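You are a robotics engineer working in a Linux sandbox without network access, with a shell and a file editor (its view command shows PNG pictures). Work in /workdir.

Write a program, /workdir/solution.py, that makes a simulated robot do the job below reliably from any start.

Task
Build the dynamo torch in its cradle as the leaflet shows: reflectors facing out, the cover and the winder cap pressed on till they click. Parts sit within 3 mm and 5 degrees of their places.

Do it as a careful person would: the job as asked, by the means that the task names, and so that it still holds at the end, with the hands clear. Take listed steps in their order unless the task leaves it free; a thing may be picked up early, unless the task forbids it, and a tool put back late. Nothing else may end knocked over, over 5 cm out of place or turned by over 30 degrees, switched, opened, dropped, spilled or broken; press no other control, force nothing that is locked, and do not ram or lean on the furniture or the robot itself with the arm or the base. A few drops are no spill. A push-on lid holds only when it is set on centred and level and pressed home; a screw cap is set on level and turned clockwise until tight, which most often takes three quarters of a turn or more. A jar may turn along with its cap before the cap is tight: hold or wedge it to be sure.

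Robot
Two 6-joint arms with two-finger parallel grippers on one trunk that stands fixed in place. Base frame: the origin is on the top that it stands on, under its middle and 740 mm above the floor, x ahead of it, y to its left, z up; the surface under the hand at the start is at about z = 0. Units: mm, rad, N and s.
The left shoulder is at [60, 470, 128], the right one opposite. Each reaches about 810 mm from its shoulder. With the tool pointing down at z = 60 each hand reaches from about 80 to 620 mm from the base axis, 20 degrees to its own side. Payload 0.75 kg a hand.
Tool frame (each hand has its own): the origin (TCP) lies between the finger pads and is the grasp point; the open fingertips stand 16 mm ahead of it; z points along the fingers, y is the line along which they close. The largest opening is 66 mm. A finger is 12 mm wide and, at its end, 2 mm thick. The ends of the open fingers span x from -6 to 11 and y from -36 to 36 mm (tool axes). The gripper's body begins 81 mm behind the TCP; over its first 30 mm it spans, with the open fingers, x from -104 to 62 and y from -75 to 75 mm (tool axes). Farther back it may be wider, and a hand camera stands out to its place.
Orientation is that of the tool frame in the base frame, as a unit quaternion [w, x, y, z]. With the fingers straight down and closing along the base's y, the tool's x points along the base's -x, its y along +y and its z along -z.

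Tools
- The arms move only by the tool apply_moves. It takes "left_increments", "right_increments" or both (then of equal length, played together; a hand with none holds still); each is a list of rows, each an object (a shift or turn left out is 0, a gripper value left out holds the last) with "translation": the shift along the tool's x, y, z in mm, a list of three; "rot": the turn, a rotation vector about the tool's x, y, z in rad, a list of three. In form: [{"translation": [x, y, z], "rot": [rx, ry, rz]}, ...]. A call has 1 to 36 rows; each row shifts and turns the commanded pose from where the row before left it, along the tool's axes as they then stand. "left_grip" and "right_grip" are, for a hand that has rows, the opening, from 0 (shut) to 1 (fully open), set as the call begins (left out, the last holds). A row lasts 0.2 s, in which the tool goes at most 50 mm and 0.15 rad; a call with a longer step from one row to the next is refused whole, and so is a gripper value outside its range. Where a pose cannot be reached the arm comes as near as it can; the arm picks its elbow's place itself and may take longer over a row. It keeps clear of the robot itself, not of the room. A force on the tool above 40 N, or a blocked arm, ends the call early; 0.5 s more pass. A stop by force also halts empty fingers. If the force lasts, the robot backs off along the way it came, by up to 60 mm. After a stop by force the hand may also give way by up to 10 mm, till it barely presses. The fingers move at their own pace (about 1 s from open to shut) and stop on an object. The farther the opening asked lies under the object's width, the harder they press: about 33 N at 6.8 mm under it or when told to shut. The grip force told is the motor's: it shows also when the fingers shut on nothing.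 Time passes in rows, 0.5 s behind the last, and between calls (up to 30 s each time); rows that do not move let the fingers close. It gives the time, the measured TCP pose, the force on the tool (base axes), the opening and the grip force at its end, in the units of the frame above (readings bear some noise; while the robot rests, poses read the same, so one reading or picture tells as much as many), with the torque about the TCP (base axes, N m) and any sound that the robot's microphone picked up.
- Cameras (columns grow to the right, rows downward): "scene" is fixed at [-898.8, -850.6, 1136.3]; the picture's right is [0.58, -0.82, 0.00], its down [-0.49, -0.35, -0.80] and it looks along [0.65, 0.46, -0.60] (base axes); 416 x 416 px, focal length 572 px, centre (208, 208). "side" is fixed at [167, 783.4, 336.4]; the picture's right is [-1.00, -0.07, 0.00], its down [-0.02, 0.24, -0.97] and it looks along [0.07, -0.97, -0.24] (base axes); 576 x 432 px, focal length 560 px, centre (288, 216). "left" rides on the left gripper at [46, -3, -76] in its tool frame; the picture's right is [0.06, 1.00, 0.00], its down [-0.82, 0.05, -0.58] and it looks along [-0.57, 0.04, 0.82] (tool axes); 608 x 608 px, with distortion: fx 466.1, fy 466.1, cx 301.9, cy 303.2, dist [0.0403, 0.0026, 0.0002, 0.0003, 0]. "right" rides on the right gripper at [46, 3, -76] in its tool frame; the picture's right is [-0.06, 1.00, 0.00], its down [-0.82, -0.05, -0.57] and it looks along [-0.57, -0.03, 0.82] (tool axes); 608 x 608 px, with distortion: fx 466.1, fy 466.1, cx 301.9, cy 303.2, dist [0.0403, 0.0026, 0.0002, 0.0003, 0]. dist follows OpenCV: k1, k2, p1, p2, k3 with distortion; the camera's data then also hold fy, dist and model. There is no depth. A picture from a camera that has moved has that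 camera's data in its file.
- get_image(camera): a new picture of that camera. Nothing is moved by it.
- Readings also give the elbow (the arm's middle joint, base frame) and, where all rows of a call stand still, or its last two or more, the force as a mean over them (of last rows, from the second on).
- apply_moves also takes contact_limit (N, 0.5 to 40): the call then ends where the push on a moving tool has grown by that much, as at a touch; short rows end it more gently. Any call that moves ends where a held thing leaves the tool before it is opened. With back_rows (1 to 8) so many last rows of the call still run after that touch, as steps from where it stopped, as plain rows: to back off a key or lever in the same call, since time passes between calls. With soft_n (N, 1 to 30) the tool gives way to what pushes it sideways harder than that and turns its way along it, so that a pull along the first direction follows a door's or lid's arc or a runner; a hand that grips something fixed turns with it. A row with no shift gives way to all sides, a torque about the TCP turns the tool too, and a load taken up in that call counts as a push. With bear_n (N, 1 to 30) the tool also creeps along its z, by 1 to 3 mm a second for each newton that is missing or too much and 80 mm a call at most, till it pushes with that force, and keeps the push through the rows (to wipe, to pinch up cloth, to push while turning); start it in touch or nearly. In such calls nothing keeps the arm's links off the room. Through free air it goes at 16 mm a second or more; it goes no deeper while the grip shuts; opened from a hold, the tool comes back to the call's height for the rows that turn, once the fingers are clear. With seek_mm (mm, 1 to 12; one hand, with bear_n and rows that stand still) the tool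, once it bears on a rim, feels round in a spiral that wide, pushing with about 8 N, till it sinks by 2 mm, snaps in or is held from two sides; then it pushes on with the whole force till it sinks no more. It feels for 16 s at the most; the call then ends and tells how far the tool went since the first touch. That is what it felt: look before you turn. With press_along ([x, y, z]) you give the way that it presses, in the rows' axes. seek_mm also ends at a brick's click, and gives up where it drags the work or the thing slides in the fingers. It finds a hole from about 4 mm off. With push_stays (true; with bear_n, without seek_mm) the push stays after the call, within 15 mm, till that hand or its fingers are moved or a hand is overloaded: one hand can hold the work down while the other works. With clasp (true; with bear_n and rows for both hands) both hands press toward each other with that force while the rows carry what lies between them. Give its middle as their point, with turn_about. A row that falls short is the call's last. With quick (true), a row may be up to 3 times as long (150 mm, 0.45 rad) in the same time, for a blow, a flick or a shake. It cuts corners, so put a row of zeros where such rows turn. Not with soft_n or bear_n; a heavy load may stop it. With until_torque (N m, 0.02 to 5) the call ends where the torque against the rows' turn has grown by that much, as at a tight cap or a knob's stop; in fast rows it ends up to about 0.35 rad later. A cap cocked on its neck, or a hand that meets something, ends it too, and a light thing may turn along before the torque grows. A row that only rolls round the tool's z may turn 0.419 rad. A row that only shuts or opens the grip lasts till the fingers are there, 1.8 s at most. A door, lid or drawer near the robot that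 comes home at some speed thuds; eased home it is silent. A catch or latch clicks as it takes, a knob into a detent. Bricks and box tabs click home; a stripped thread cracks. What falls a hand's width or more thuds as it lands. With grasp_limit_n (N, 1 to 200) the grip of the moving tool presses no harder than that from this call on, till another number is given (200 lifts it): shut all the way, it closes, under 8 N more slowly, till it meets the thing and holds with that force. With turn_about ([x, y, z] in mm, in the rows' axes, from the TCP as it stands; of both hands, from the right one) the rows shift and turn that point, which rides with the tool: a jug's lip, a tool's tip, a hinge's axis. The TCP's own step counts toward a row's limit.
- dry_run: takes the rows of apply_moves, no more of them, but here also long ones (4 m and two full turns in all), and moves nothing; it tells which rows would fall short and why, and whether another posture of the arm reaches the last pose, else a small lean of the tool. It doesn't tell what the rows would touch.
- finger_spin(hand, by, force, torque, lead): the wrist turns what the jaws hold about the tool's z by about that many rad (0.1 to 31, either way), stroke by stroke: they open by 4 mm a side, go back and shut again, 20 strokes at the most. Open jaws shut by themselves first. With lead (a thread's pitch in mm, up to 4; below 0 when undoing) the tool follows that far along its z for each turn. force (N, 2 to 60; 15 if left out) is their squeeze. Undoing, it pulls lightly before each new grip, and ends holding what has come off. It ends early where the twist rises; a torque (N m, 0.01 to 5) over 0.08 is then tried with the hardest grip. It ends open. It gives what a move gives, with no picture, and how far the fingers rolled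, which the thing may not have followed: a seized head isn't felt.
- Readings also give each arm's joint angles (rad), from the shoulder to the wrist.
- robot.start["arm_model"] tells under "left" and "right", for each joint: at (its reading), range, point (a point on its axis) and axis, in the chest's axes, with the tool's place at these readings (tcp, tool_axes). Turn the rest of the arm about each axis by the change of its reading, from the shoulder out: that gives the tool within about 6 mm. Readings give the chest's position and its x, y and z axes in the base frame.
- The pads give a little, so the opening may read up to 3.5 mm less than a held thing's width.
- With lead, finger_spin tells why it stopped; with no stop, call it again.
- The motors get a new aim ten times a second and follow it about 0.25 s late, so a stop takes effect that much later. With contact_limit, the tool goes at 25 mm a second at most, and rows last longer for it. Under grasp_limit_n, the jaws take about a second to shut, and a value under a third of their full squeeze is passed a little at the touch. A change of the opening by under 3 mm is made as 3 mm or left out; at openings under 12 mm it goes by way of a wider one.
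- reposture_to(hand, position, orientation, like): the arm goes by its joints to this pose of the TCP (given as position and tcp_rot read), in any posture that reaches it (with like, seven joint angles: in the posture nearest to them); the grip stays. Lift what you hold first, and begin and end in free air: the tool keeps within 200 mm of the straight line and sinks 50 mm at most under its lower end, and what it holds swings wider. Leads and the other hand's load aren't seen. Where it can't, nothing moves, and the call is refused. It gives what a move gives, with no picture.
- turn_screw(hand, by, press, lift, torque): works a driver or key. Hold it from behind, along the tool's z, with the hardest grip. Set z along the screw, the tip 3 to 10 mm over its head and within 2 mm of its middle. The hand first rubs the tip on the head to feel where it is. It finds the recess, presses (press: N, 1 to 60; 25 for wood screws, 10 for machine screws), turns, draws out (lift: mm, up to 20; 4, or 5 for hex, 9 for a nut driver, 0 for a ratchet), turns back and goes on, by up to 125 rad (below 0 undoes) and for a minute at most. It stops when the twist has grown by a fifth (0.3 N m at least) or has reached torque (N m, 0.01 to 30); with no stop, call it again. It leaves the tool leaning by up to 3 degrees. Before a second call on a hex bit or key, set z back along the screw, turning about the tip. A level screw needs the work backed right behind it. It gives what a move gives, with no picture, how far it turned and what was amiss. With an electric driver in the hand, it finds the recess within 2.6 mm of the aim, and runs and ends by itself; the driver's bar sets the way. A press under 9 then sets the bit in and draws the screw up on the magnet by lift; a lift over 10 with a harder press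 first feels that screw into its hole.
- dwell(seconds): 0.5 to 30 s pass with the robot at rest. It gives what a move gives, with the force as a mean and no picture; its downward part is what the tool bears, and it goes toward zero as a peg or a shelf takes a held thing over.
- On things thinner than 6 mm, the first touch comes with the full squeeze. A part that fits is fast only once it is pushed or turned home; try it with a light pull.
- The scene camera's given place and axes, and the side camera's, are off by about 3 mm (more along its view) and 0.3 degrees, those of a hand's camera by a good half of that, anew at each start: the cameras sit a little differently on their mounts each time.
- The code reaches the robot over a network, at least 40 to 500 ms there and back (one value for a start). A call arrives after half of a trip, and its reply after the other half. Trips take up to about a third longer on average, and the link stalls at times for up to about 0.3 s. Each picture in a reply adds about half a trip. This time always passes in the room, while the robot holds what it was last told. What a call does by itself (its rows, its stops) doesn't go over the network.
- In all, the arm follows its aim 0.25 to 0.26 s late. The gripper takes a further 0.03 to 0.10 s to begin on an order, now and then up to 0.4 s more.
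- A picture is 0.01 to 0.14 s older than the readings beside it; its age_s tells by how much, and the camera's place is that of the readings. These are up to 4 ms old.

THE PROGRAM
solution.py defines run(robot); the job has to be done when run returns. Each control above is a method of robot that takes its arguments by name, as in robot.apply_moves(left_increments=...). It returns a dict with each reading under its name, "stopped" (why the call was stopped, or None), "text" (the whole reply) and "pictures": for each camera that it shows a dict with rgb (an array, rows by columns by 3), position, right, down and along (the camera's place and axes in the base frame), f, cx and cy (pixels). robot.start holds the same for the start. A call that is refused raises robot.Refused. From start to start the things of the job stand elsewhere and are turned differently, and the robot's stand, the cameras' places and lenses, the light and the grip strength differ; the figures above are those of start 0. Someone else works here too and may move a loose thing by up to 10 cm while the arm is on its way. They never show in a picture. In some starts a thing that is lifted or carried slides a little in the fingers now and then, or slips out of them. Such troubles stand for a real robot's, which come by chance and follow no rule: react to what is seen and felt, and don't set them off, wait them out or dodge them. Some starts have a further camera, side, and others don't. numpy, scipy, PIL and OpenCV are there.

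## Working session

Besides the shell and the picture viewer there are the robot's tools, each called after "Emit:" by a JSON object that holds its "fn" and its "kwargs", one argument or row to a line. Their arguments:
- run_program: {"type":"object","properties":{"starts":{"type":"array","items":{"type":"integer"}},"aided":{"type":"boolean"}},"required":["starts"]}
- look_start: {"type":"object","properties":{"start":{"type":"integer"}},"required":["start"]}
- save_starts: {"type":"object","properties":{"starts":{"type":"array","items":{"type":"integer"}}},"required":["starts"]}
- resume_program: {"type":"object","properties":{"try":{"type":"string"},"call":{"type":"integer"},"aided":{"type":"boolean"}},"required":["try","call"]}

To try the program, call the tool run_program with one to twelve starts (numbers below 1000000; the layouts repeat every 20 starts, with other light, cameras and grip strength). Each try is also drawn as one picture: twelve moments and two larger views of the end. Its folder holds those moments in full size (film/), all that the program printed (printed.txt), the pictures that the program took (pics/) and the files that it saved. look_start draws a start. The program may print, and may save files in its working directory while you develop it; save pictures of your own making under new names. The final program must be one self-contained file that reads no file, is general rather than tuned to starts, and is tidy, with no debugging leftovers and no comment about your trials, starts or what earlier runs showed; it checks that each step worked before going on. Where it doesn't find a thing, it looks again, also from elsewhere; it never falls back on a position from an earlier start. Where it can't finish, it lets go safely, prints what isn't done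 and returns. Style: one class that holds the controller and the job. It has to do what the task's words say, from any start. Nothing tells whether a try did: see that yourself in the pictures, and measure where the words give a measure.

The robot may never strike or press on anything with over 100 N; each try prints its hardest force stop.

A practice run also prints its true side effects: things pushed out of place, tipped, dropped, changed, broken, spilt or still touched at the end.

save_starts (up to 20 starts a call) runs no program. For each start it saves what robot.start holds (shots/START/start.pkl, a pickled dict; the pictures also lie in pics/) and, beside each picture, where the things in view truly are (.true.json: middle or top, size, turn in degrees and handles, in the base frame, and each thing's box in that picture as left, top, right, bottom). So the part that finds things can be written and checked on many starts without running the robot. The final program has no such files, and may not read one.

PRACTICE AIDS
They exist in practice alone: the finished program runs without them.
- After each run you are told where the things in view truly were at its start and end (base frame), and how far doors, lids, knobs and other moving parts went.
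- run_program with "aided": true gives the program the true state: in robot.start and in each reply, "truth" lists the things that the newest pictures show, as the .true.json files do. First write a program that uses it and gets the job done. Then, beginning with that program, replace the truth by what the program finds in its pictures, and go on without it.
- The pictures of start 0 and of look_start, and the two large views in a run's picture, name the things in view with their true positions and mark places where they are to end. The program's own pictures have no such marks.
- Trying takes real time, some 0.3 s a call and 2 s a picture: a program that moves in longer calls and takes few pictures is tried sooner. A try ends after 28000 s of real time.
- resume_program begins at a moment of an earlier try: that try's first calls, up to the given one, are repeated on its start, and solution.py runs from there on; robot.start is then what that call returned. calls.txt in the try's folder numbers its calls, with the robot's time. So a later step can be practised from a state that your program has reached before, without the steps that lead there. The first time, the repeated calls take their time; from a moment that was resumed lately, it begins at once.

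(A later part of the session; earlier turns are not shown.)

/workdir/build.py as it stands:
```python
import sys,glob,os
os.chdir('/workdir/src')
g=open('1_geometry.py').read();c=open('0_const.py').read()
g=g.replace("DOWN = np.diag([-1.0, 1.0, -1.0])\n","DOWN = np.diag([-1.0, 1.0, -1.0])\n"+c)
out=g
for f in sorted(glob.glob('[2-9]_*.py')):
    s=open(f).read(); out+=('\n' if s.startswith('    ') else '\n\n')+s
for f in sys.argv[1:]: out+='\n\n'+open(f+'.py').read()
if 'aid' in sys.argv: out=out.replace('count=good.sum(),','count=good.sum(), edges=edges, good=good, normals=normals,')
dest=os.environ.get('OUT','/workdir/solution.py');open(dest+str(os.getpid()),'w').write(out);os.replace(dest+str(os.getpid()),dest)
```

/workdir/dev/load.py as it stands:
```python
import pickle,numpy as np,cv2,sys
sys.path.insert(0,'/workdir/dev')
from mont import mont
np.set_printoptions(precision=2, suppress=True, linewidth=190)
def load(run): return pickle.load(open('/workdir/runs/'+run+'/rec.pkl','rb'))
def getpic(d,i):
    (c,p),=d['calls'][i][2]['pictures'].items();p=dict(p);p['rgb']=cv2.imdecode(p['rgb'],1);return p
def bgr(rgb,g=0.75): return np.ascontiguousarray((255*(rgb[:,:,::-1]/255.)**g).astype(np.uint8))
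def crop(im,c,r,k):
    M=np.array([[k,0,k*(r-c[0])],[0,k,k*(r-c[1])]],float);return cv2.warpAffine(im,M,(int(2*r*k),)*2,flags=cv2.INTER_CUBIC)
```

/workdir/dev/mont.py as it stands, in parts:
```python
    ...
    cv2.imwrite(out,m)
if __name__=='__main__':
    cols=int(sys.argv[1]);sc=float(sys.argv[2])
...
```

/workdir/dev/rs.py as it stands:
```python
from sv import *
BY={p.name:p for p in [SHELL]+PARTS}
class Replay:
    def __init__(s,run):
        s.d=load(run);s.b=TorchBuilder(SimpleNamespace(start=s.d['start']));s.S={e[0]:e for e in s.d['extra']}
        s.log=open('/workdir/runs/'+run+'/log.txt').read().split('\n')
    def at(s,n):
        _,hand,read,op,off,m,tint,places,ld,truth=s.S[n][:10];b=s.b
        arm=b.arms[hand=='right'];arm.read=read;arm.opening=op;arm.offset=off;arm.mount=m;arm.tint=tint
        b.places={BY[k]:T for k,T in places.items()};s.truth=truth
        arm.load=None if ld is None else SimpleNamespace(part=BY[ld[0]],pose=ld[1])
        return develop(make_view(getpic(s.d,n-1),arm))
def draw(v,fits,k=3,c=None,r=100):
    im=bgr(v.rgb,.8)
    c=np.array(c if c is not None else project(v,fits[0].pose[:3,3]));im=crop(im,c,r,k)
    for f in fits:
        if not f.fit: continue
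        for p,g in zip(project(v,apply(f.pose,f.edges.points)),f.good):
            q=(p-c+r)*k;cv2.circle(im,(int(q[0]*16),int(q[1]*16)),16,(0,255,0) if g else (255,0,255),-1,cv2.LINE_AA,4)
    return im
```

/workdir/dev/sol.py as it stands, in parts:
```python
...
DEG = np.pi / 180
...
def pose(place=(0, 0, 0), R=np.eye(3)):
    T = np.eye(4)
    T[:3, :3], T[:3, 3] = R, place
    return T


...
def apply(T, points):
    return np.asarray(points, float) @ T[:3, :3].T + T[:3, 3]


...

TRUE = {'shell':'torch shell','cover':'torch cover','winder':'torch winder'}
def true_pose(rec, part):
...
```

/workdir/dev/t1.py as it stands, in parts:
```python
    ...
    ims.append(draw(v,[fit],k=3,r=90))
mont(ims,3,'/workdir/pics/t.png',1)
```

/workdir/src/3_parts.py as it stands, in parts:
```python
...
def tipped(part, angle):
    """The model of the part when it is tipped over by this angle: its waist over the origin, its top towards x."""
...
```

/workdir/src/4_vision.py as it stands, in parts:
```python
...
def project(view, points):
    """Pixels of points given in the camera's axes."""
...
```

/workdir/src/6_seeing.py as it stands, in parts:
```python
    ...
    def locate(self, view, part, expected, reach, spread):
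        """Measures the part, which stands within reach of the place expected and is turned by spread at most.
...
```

```bash
cd /workdir; cat src/2_solids.py src/4_vision.py
```

```text
# ---------------------------------------------------------------- solids

def prism(outline, z0, z1, material, bevel=0.0, smooth=False, toothed=False):
    """A convex solid over an anticlockwise outline: its faces, and its edges with the two faces at each."""
    a = np.c_[outline, np.zeros(len(outline))]
    b = np.roll(a, -1, 0)
    up = np.tile([0.0, 0.0, 1.0], (len(a), 1))
    out = unit(np.cross(b - a, up))
    low, high = a + z0 * up, a + z1 * up
    normals, corners = np.r_[out, up[:1], -up[:1]], np.r_[low, high]
    rims = [(high, high + b - a, out, up, False)]
    if z1 - z0 > 0.5:
        rims += [(low, low + b - a, out, -up, False), (low, high, out, np.roll(out, 1, 0), smooth)]
    edges = [(*edge, 0.0 if soft else bevel, soft, toothed) for *rim, soft in rims for edge in zip(*rim)]
    return SimpleNamespace(
        normals=normals, levels=(normals * np.r_[low, high[:1], low[:1]]).sum(1), edges=edges, corners=corners,
        middle=corners.mean(0), radius=np.linalg.norm(corners - corners.mean(0), axis=1).max(),
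        material=MATERIAL[material])


def moved(solid, T):
    normals = solid.normals @ T[:3, :3].T
    edges = [(*apply(T, (p, q)), *np.dot((n, m), T[:3, :3].T), *kind) for p, q, n, m, *kind in solid.edges]
    return SimpleNamespace(
        normals=normals, levels=solid.levels + normals @ T[:3, 3], edges=edges, corners=apply(T, solid.corners),
        middle=apply(T, solid.middle), radius=solid.radius, material=solid.material)


def block(x0, x1, y0, y1, z0, z1, material, bevel=0.0):
    (x0, x1), (y0, y1) = sorted((x0, x1)), sorted((y0, y1))
    return prism([(x0, y0), (x1, y0), (x1, y1), (x0, y1)], z0, z1, material, bevel)


def drum(x, radius, z0, z1, material, bevel=0.0, toothed=False):
    n = 16 if radius < 5 else 32 if radius < 14 else 48
    angles = np.arange(n) * 2 * np.pi / n
    outline = radius / np.cos(np.pi / n) * np.c_[np.cos(angles), np.sin(angles)] + (x, 0)
    return prism(outline, z0, z1, material, bevel, True, toothed)


class Part:
    """A thing's model, with points along its edges; keys are the materials that give it away.

    A thing that has fallen over gets another model of the same name, which counts as the same thing."""

    def __init__(self, name, solids, *keys, **facts):
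        vars(self).update(facts, name=name, solids=solids, keys=keys)
        corners = np.concatenate([solid.corners for solid in solids])
        self.low, self.high = corners.min(0), corners.max(0)
        self.middle = (self.low + self.high) / 2
        self.radius = np.linalg.norm(corners - self.middle, axis=1).max()
        rows, spacing = [], 2.2 if self.radius > 50 else 1.3
        for p, q, n, m, bevel, soft, toothed in (edge for solid in solids for edge in solid.edges):
            length = np.linalg.norm(q - p)
            count, inset = max(1, int(length / spacing)), min(bevel / length, 0.25)
            for share in inset + (1 - 2 * inset) * (np.arange(count) + 0.5) / count:
                rows.append(np.r_[p + share * (q - p), (q - p) / length, n, m, bevel, soft, toothed])
        self.edges = np.array(rows)
        self.outline = self.edges[np.unique(np.floor(self.edges[:, :3] / 12), axis=0, return_index=True)[1], :3]

    def __eq__(self, other):
        return isinstance(other, Part) and self.name == other.name

    def __hash__(self):
        return hash(self.name)

    def distance(self, points):
        """How far the points, given in its own axes, are from it at least."""
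        distance = box_distance(points, self.low, self.high)
        near = distance < 25
        exact = np.min([(points[near] @ solid.normals.T - solid.levels).max(1) for solid in self.solids], axis=0)
        distance[near] = np.maximum(distance[near], exact)
        return distance


def cast(bodies, directions):
    """What the camera's rays meet among bodies (part, pose in the camera's axes): distance, material, normal, body."""
    depth, material = np.full(len(directions), np.inf), np.zeros(len(directions), int)
    normal, which = np.zeros((len(directions), 3)), np.full(len(directions), -1)
    for index, (part, T) in enumerate(bodies):
        origin, D = inv(T)[:3, 3], directions @ T[:3, :3]
        for solid in part.solids:
            to = solid.middle - origin
            near = np.flatnonzero((D @ to) ** 2 > to @ to - solid.radius ** 2)
            slope = D[near] @ solid.normals.T
            t = (solid.levels - solid.normals @ origin) / np.where(slope == 0, 1e-12, slope)
            enter = np.where(slope < 0, t, -np.inf)
            first = enter.max(1)
            hit = (first > 0) & (first < np.where(slope >= 0, t, np.inf).min(1)) & (first < depth[near])
            near = near[hit]
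            depth[near], material[near], which[near] = first[hit], solid.material, index
            normal[near] = solid.normals[enter[hit].argmax(1)] @ T[:3, :3].T
    return depth, material, normal, which
# ---------------------------------------------------------------- pictures

def project(view, points):
    """Pixels of points given in the camera's axes."""
    z = np.maximum(points[..., 2], 1.0)
    x, y = points[..., 0] / z, points[..., 1] / z
    k1, k2, p1, p2, k3 = view.dist
    r2 = np.minimum(x * x + y * y, 4.0)
    gain = 1 + r2 * (k1 + r2 * (k2 + r2 * k3))
    u = x * gain + 2 * p1 * x * y + p2 * (r2 + 2 * x * x)
    v = y * gain + p1 * (r2 + 2 * y * y) + 2 * p2 * x * y
    return np.stack([view.lens[0, 0] * u + view.lens[0, 2], view.lens[1, 1] * v + view.lens[1, 2]], -1)


def rays(view, pixels):
    flat = cv2.undistortPoints(np.asarray(pixels, float).reshape(-1, 1, 2), view.lens, view.dist).reshape(-1, 2)
    return unit(np.c_[flat, np.ones(len(flat))])


def sample(image, pixels):
    """The image's values at these pixels; zero outside it."""
    pixels = np.asarray(pixels, np.float32)
    return cv2.remap(np.asarray(image, np.float32), pixels[..., 0], pixels[..., 1], cv2.INTER_LINEAR)


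def make_view(picture, arm):
    """A hand camera's picture with its lens and the joint readings at which it was taken."""
    f = picture['f']
    lens = np.array([[f, 0, picture['cx']], [0, picture.get('fy', f), picture['cy']], [0, 0, 1.0]])
    read = converge(arm, read_camera(picture) @ inv(arm.given_mount), arm.read)
    return SimpleNamespace(arm=arm, rgb=picture['rgb'], lens=lens, f=f, read=read, opening=arm.opening,
                           dist=np.array(picture.get('dist', np.zeros(5)), float))


def camera_of(view):
    return forward(view.arm, view.read + view.arm.offset)[0] @ view.arm.mount


def finger_outline(side, opening):
    """A finger's corners as its camera sees them (tool axes): back edge, tip, front edge."""
    return np.array([(x, side * (opening / 2 + thick), z) for x, thick, z in FINGER])


def unhidden(view):
    """1 where the fingers leave the picture free."""
    to_camera = inv(view.arm.mount)
    left, right = (project(view, apply(to_camera, finger_outline(side, view.opening))) for side in (-1, 1))
    free = np.ones(view.rgb.shape[:2], np.uint8)
    for outline, border in ((left, -2000), (right, 2600)):
        back, front = (outline[i] + 8 * (outline[i] - outline[j]) for i, j in ((0, 1), (-1, -2)))
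        corner, under_tip = (border, 2000), outline[1] + (0, 25)
        for polygon in ([back, *outline, front, corner], [under_tip, back, corner, (border, under_tip[1])]):
            cv2.fillPoly(free, [np.round(polygon).astype(np.int32)], 0)
    return cv2.erode(free, np.ones((9, 9), np.uint8))


def log_colours(rgb):
    """Red over green, blue over green and brightness, as logarithms."""
    logs = np.log(cv2.GaussianBlur(rgb.astype(np.float32), (0, 0), 0.9) + 6)
    return np.dstack([logs[..., 0] - logs[..., 1], logs[..., 2] - logs[..., 1], logs[..., 1]])


def table_tint(views):
    """The commonest tint in these pictures, which is the table's."""
    colours = np.concatenate([log_colours(view.rgb)[:300:4, ::4].reshape(-1, 3) for view in views])
    tints = colours[colours[:, 2] > np.log(60), :2]
    tint = np.median(tints, 0)
    for width in (0.1, 0.05, 0.03, 0.03):
        tint = tints[np.abs(tints - tint).max(1) < width].mean(0)
    return tint


def develop(view):
    """Adds its colours against the table's, the gains that make the table grey, and what the fingers leave free."""
    colours, free = log_colours(view.rgb) - np.float32((*view.arm.tint, 0)), unhidden(view)
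    table = (np.abs(colours[..., :2]).max(2) < 0.04) & (free > 0) & (colours[..., 2] > np.log(50))
    level = np.percentile(colours[..., 2][table], 60) if table.sum() > 3000 else np.log(130)
    colours[..., 2] -= level
    gains = GREY / np.exp(level + np.array([view.arm.tint[0], 0, view.arm.tint[1]]))
    return SimpleNamespace(**vars(view), colours=np.float16(colours), gains=np.float32(gains), free=free)


def balanced(view):
    """The picture with the table made a plain grey."""
    return (view.rgb + np.float32(6)) * view.gains


def looks_like(colours, material):
    """From 0 to 1: how well each colour suits the material."""
    low, high = COLOUR_RANGE[material]
    beyond = np.maximum(np.maximum(low - colours, colours - high), 0) / COLOUR_SLACK[material]
    return np.exp(-0.5 * (beyond ** 2).sum(-1)).astype(np.float32)


# ---------------------------------------------------------------- finding a part by its colours

def match(view, part, guesses, reach):
    """Shifts the part's look in each pose (camera axes) up to reach mm over the picture and keeps the best one."""
    middle = np.mean([apply(T, part.middle) for T in guesses], 0)
    scale = view.f * np.linalg.norm(middle) / middle[2] ** 2
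    cell = max(1.0, part.radius * scale / 26)
    centre = project(view, middle)
    spread = max(np.linalg.norm(apply(T, part.middle) - middle) for T in guesses)
    half, play = int((part.radius + spread) * scale / cell * 1.1) + 8, int(reach * scale / cell) + 1
    steps = np.arange(-half - play, half + play + 1) * cell
    pixels = centre + np.stack(np.meshgrid(steps, steps), -1)
    free = sample(view.free, pixels)
    colours = sample(view.colours, pixels)
    suits = {m: looks_like(colours, m) for m in {solid.material for solid in part.solids} | {0}}
    plain = 1 - np.max([suits[m] for m in suits if m], axis=0) * (1 - suits[0])
    directions = rays(view, pixels[play:-play, play:-play])
    best = None
    for index, T in enumerate(guesses):
        _, material, _, which = cast([(part, T)], directions)
        material, inside = material.reshape(2 * half + 1, -1), which.reshape(2 * half + 1, -1) == 0
        if not inside.any():
            continue
        near, far = (cv2.dilate(inside.astype(np.float32), np.ones((n, n))) for n in (3, 13))
        ring = far - near
        masks = {m: (inside & (material == m)).astype(np.float32) for m in np.unique(material[inside])}
        total = sum(np.sqrt(mask.sum()) for mask in masks.values())
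        layers = [(suits[m], mask / np.sqrt(mask.sum()) / total) for m, mask in masks.items()]
        score = sum(cv2.matchTemplate(np.float32((suit - 0.4) * free), np.float32(mask), cv2.TM_CCORR)
                    for suit, mask in layers + [(plain, ring / ring.sum() / 2)])
        row, column = np.unravel_index(score.argmax(), score.shape)
        if best is None or score[row, column] > best.score:
            window = np.s_[row:row + 2 * half + 1, column:column + 2 * half + 1]
            seen = sum((mask * free[window]).sum() for _, mask in layers)
            a, b = rays(view, [centre, centre + cell * (np.array([column, row]) - play)])
            best = SimpleNamespace(
                score=score[row, column], index=index, pose=pose(R=rot(np.cross(a, b))) @ T, seen=seen,
                suits=sum((suit[window] * mask * free[window]).sum() for suit, mask in layers) / max(seen, 1e-6),
                on_table=(suits[0][window] * ring * free[window]).sum() / max((ring * free[window]).sum(), 1e-6))
    return best


# ---------------------------------------------------------------- measuring a part by its edges

def visible_edges(view, part, T, others=()):
    """The edge points that should show, with the change of colour to be expected across each."""
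    edges = part.edges
    eye = unit(edges[:, :3] - inv(T)[:3, 3])
    tangent, one, two, bevel = edges[:, 3:6], edges[:, 6:9], edges[:, 9:12], edges[:, 12:13]
    facing = [(eye * face).sum(1) < 0 for face in (one, two)]
    rim = facing[0] != facing[1]
    across = np.cross(eye, tangent)
    steep = np.linalg.norm(across, axis=1) > 0.3
    across = unit(across) * np.where((across * (one + two)).sum(1) < 0, -1, 1)[:, None]
    points = edges[:, :3] + bevel * (np.where(rim[:, None], across, unit(one + two)) - one - two)
    pixels = project(view, apply(T, points))
    free = sample(view.free, pixels[:, None] + 4 * np.array([(1, 1), (-1, -1)])).min(1) > 0.99
    index = np.flatnonzero(free & steep & (rim | (facing[0] & (edges[:, 13] == 0))))
    at, normal = apply(T, edges[index, :3]), across[index] @ T[:3, :3].T
    probes = unit(np.concatenate([unit(at) + side / view.f * normal for side in (-0.03, -1.3, 1.3)]))
    depth, material, surface, _ = (x.reshape(3, len(index), *x.shape[1:]) for x in cast([(part, T), *others], probes))
    shade = np.where(np.isfinite(depth), 0.62 + 0.38 * np.clip(surface @ T[:3, 2], 0, 1), 1.0)
    gap = np.minimum(depth[2], 1e4) - np.minimum(depth[1], 1e4)
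    shade[2] *= np.where((material[1] == material[2]) & (gap > 2.5), 0.8, 1.0)
    inner, outer = (RGB[material[i]] * shade[i, :, None] for i in (1, 2))
    keep = (depth[0] > np.linalg.norm(at, axis=1) - 0.3) & (np.linalg.norm(outer - inner, axis=1) > 10)
    glass = material[1:] == MATERIAL['glass']
    keep &= (depth[1] > np.linalg.norm(at, axis=1) - 8) & ~glass.all(0)
    mean = unit(unit(inner) + unit(outer))
    brighter = ((outer - inner) * mean).sum(1, keepdims=True)
    tint = outer - inner - brighter * mean
    tinted = np.linalg.norm(tint, axis=1) > 7
    shiny = SHINY[material[1]] | SHINY[material[2]]
    plain = np.abs(brighter[:, 0]) > 5 * np.linalg.norm(tint, axis=1)
    change = np.where(shiny[:, None], tint, np.where(plain[:, None], outer - inner, tint + 0.1 * brighter * mean))
    return SimpleNamespace(points=points[index][keep], across=across[index][keep], change=unit(change)[keep],
                           tinted=tinted[keep], shiny=shiny[keep], toothed=edges[index[keep], 14] > 0,
                           faint='glass' in part.keys)


def image_normals(view, T, points, across):
    at, normal = apply(T, points), across @ T[:3, :3].T
    pixels = project(view, at)
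    along = unit(project(view, at + 0.1 * np.cross(normal, unit(at))) - pixels)
    out = np.c_[-along[:, 1], along[:, 0]]
    return pixels, out * np.sign(((project(view, at + 0.1 * normal) - pixels) * out).sum(1))[:, None]


def find_edges(image, pixels, normals, change, reach, shiny=False, faint=False):
    """For each pixel, how far along its normal the colour changes in the way expected, and how strongly.

    Beside shiny metal a change of brightness counts either way. The faint tint of glass changes over many pixels."""
    sigma = max(1.8 if faint else 0.8, reach / 10)
    steps = np.arange(-reach - 3 * sigma - 1, reach + 3 * sigma + 1.01, 0.5)
    line = pixels[:, None] + steps[None, :, None] * normals[:, None]
    along = np.c_[-normals[:, 1], normals[:, 0]][:, None]
    profile = np.mean([sample(image, line + shift * along) for shift in (-1.5, 0, 1.5)], axis=0)
    rise = gaussian_filter1d(profile, 2 * sigma, axis=1, order=1) * 5 * sigma
    slope = np.einsum('nsc,nc->ns', rise, change) + np.reshape(shiny, (-1, 1)) * np.abs(rise.mean(2)) * 0.6
    a, b, c = slope[:, :-2], slope[:, 1:-1], slope[:, 2:]
    steps = steps[1:-1]
    peaks = np.where((b >= a) & (b > c) & (b > 3.5) & (np.abs(steps) <= reach), b, 0)
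    at = np.arange(len(pixels)), (peaks * np.exp(-0.5 * (steps / reach) ** 2)).argmax(1)
    between = 0.25 * (a[at] - c[at]) / np.minimum(a[at] - 2 * b[at] + c[at], -1e-3)
    return steps[at[1]] + between * (peaks[at] > 0), peaks[at]


def edge_jacobian(view, T, points, normals):
    """How far each point moves along its normal in the picture, for a twist of the body about its origin."""
    at = apply(T, points)
    pixels = project(view, at)
    shift = np.stack([((project(view, at + 0.01 * T[:3, k]) - pixels) * normals).sum(1) * 100 for k in range(3)], 1)
    return np.c_[shift, np.cross(points, shift)]


def meet_edges(view, T, edges, reach):
    """Looks for these edges in the picture; a gear's teeth are blurred into one rim for it."""
    pixels, normals = image_normals(view, T, edges.points, edges.across)
    image = balanced(view)
    offset, strength = find_edges(image, pixels, normals, edges.change, reach, edges.shiny, edges.faint)
    if edges.toothed.any():
        blurred = cv2.GaussianBlur(image, (0, 0), 0.6 * view.f / T[2, 3])
        rim = find_edges(blurred, pixels, normals, edges.change, reach, edges.shiny)
        offset, strength = np.where(edges.toothed, rim, (offset, strength))
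    return pixels + offset[:, None] * normals, normals, strength


def refine(view, part, T, doubt, others=(), reaches=(7, 4, 2.5)):
    """Fits the pose T (camera axes) to the picture's edges. doubt: how far T may be off, in mm and rad.

    Where the rim of a gear shows depends on what lies behind its teeth, so its swell is fitted too. The result tells
    the share of the edges that fit closely (fit), and of those that show at all in the worst direction (weakest).
    Its surplus of fitting edges over the others serves to choose between models."""
    prior, swell = T, 0.0
    stiffness = np.diag(1 / np.r_[doubt, 2.0] ** 2)
    for reach in reaches:
        edges = visible_edges(view, part, T, others)
        if len(edges.points) < 12:
            return NO_FIT
        found, normals, strength = meet_edges(view, T, edges, reach)
        trust = np.minimum(1, strength / 12) * np.where(edges.tinted, 1.0, 0.5)
        J = np.c_[edge_jacobian(view, T, edges.points, normals), edges.toothed]
        for step in range(6):
            error = ((found - project(view, apply(T, edges.points))) * normals).sum(1) - swell * edges.toothed
            scale = max(0.7, reach * 0.55 ** (step + 1))
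            weight = trust / (1 + (error / scale) ** 2) ** 2 / max(scale, 1.0) ** 2
            information = J.T @ (J * weight[:, None])
            pull = J.T @ (weight * error) + stiffness @ np.r_[untwist(inv(T) @ prior), -swell]
            change = np.linalg.solve(information + stiffness, pull)
            T, swell = T @ twist(change[:6]), swell + change[6]
    error = ((found - project(view, apply(T, edges.points))) * normals).sum(1) - swell * edges.toothed
    good = (strength > 0) & (np.abs(error) < 1.2 + edges.toothed)
    weakest = np.linalg.eigvals(np.linalg.pinv(normals) @ (normals * (strength > 0)[:, None])).real.min()
    return SimpleNamespace(pose=T, fit=good.mean(), count=good.sum(), surplus=good.sum() - 2 * (~good).sum(),
                           weakest=weakest, information=information[:6, :6])


def spun(part, T, yaw):
    """The pose T turned about the part's own middle."""
    return T @ pose(part.middle) @ upright(0, 0, 0, yaw) @ pose(-part.middle)


def match_standing(view, part, expected, reach, yaws):
    """Matches the part standing near the pose expected (base frame), turned by any of these yaws."""
    camera = camera_of(view)
    if apply(inv(camera) @ expected, part.middle)[2] < part.radius * 0.6 + 30:
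        return None
    found = match(view, part, [inv(camera) @ spun(part, expected, yaw) for yaw in yaws], reach)
    if found is not None:
        turned = spun(part, expected, yaws[found.index])
        ray, middle = camera[:3, :3] @ apply(found.pose, part.middle), apply(turned, part.middle)
        found.place = pose(camera[:3, 3] + ray * (middle[2] - camera[2, 3]) / min(ray[2], -1.0) - middle) @ turned
    return found


def measure_mount(views):
    """Where the camera sits on its hand, from the outline of the fingers in its pictures."""
    mount = views[0].arm.mount
    share = np.linspace(0.1, 0.9, 12)[:, None]
    for reach in (20, 10, 5, 3):
        rows, offsets = [], []
        for view in views:
            for side in (-1, 1):
                outline = finger_outline(side, view.opening)
                points = np.concatenate([outline[i] + share * (outline[i + 1] - outline[i]) for i in (0, 1, 3)])
                along = np.repeat(np.diff(outline, axis=0)[[0, 1, 3]], len(share), 0)
                across = side * unit(np.cross(along, points - mount[:3, 3]))
                pixels, normals = image_normals(view, inv(mount), points, across)
                offset, strength = find_edges(balanced(view), pixels, normals, np.full(points.shape, 3 ** -0.5), reach)
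                good = (strength > 25) & np.all((pixels > 25) & (pixels < len(view.rgb) - 25), axis=1)
                rows.append(edge_jacobian(view, inv(mount), points, normals)[good, :3])
                offsets.append(offset[good])
        J, offsets = np.concatenate(rows), np.concatenate(offsets)
        shift = least_squares(lambda x: np.r_[J @ x - offsets, x / 2], np.zeros(3), loss='cauchy', f_scale=reach / 5).x
        mount = pose(-shift) @ mount
    return mount


# ---------------------------------------------------------------- searching the table

def on_table(view, pixels, height):
    """Where the rays of these pixels meet the level height over the table; far off if they never do."""
    camera = camera_of(view)
    directions = rays(view, pixels) @ camera[:3, :3].T
    return camera[:3, 3] + directions * ((height - camera[2, 3]) / np.minimum(directions[:, 2], -0.01))[:, None]


def in_work_area(points):
    return box_distance(points[..., :2], *WORK_AREA) < 0


def patches(view, material, least, most, height):
    """The middles (base frame) of the material's patches in the work area, between these sizes in square mm."""
    mask = (looks_like(view.colours, material) * view.free > 0.5).astype(np.uint8)
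    _, _, stats, pixels = cv2.connectedComponentsWithStats(cv2.morphologyEx(mask, cv2.MORPH_CLOSE, np.ones((3, 3))))
    points = on_table(view, pixels, height)
    areas = stats[:, cv2.CC_STAT_AREA] * (apply(inv(camera_of(view)), points)[:, 2] / view.f) ** 2
    keep = (areas > least) & (areas < most) & (stats[:, cv2.CC_STAT_AREA] > 4) & in_work_area(points)
    return points[1:][keep[1:]]


def sharpness(view, part, place):
    """How well the picture would show the part there: its size, times the share of it that is in view."""
    points = apply(inv(camera_of(view)) @ place, part.outline)
    shown = sample(view.free, project(view, points)[None])[0] * (points[:, 2] > 30)
    return shown.mean() ** 2 / np.linalg.norm(points.mean(0))


def find_leaflet(views):
    """The leaflet's pose that puts paper on its face and table around it, by ever finer random search; or None."""
    papers = [(looks_like(view.colours, MATERIAL['white']) - looks_like(view.colours, 0)) * view.free for view in views]
    slope = np.array([0, np.cos(LEAFLET_SLOPE), np.sin(LEAFLET_SLOPE)])
    random = np.random.default_rng(0)
    guesses = random.uniform((150, -500, -np.pi), (750, 500, 0), (12000, 3))
    for margin in (40, 25, 15, 8, 5, 3):
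        xs, rises = np.linspace(-1, 1, 9) * (LEAFLET_HALF - margin), np.array([0, 25, 50, 90]) + margin
        face = [(x, 0, 0) + margin * slope for x in xs] + [(x, 0, 0) + rise * slope for x in xs[::4] for rise in rises]
        around = [(x, -margin, 0) for x in xs]
        around += [(s * (LEAFLET_HALF + margin), 0, 0) + rise * slope for s in (-1, 1) for rise in rises]
        x, y, z = np.array(face + around).T
        c, s = np.cos(guesses[:, 2:]), np.sin(guesses[:, 2:])
        points = np.stack([guesses[:, :1] + c * x - s * y, guesses[:, 1:2] + s * x + c * y, z + 0 * c], -1)
        total, count = 0, 0.5
        for view, paper in zip(views, papers):
            pixels = project(view, apply(inv(camera_of(view)), points))
            total = total + sample(cv2.GaussianBlur(paper, (0, 0), margin / 2), pixels)
            count = count + sample(view.free, pixels)
        scores = (total / count * np.r_[np.ones(len(face)), -np.ones(len(around))]).mean(1)
        best = guesses[np.argsort(-scores)[:15]]
        guesses = np.repeat(best, 60, 0) + random.normal(size=(900, 3)) * margin * (0.4, 0.4, 0.0025)
    return upright(*best[:, :2].mean(0), 0, best[:, 2].mean()) if scores.max() > 0.3 else None


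def find_clutter(views):
    """Points of the table that wide, strongly coloured things such as bins stand on or hide."""
    steps = np.arange(-900, 900, 10.0)
    grid = np.stack(np.meshgrid(steps, steps, [0.0]), -1)[:, :, 0]
    tinted, bare = False, False
    for view in views:
        points = apply(inv(camera_of(view)), grid)
        pixels = project(view, points)
        seen, colours = (sample(view.free, pixels) > 0.99) & (points[..., 2] > 30), sample(view.colours, pixels)
        tinted = tinted | (seen & (np.abs(colours[..., :2]).max(2) > 0.3))
        bare = bare | (seen & (looks_like(colours, 0) > 0.3))
    return grid[cv2.morphologyEx(np.uint8(tinted & ~bare), cv2.MORPH_OPEN, np.ones((7, 7))) > 0]


def square_turn(view, T):
    """By how much the drive gear (camera axes) must be turned for its square's bright top to lie as in the picture."""
    grey = cv2.GaussianBlur(np.log(balanced(view).mean(2)), (0, 0), 0.7)
    shifts = np.stack(np.meshgrid(*[np.arange(-4, 4.1)] * 2), -1).reshape(-1, 1, 2)
    eye = unit(inv(T)[:3, 3] * (1, 1, 0))
    normals = np.arange(-180, 180, 2) * DEG
    rises = []
    for normal in normals:
        side = T @ upright(0, 0, 23.5, normal)
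        lines = [[(x, y, 0) for y in np.linspace(-3.2, 3.2, 12)] for x in (3.6, 4.4)]
        inner, outer = (sample(grey, project(view, apply(side, line)) + shifts) for line in lines)
        rises.append(np.tanh((inner - outer) / 0.15).mean(1) * max(0, eye @ (np.cos(normal), np.sin(normal), 0)) ** 2)
    return wrap(normals[np.reshape(rises, (4, 45, -1)).sum(0).max(1).argmax()], 90 * DEG)
```

```bash
cd /workdir/dev; cat sv.py | head -30; cat > t15.py <<'E'
from rs import *
import sys
def show(run,n,name,only=None):
    R=Replay(run);v=R.at(n);b=R.b;p=BY[name]
    models=[p]+[tipped(p,f*DEG) for f in p.falls]
    t=R.truth[{'winder':'torch winder'}.get(name,name)]
    mid=apply(b.places[p],p.middle)
    ims=[]
    for m in models:
        f=b.locate(v,m,pose(mid-m.middle),25,np.pi)
        if f is None: continue
        c=project(v,apply(f.pose,m.middle))
        if not ims: ims.append(draw(v,[],3,c,55))
        im=draw(v,[f],3,c,55);cv2.putText(im,'%d t%s f%.2f s%d'%(getattr(m,'angle',0)/DEG,t.get('tilt'),f.fit,f.surplus),(3,15),0,.5,(0,0,0),1);ims.append(im)
    while len(ims)<5: ims.append(ims[0]*0)
    return np.hstack(ims)
if __name__=='__main__':
    rows=[show(r,int(n),nm) for r,n,nm in (a.split(':') for a in sys.argv[1:])]
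    cv2.imwrite('/workdir/pics/t.png',np.vstack(rows))
E
python3 t15.py "028_start0:265:cell pack" "028_start0:315:cell pack" "028_start0:290:cell pack" "028_start0:392:dynamo"
```

```text
import sys,os,subprocess,time
sys.path.insert(0,'/workdir/dev')
from load import *
subprocess.run('cd /workdir && OUT=/workdir/dev/sol.py python3 build.py aid',shell=True)
from sol import *
RUNS=['010_start%d'%n for n in (20,23,24,25,28,29,30,32,33,35,36,37)]
def setup(run,calibrated=True):
    d=load(run);b=TorchBuilder(SimpleNamespace(start=d['start']));e=d['extra'];V={'survey':[],'shell':[]}
    for arm,off,m in zip(b.arms,e['offsets'],e['mounts']):
        raw=[]
        for tag,hand,i,read,op in e['log']:
            if hand==arm.hand:
                arm.read=read;arm.opening=op;raw.append((tag,make_view(getpic(d,i),arm)))
        arm.tint=table_tint([v for t,v in raw if t=='survey'])
        if calibrated: arm.offset=off;arm.mount=arm.finger_mount=m
        else: arm.mount=arm.finger_mount=measure_mount([develop(v) for t,v in raw[:7:2]])
        for t,v in raw: V[t].append(develop(v))
    rec=SimpleNamespace(truth=e['truth'])
    t=rec.truth['leaflet'];rec.leaflet=upright(*t['centre'][:2], 0, t['yaw'] * DEG) @ pose((0, -96, 0))
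    return b,V,rec,e
```

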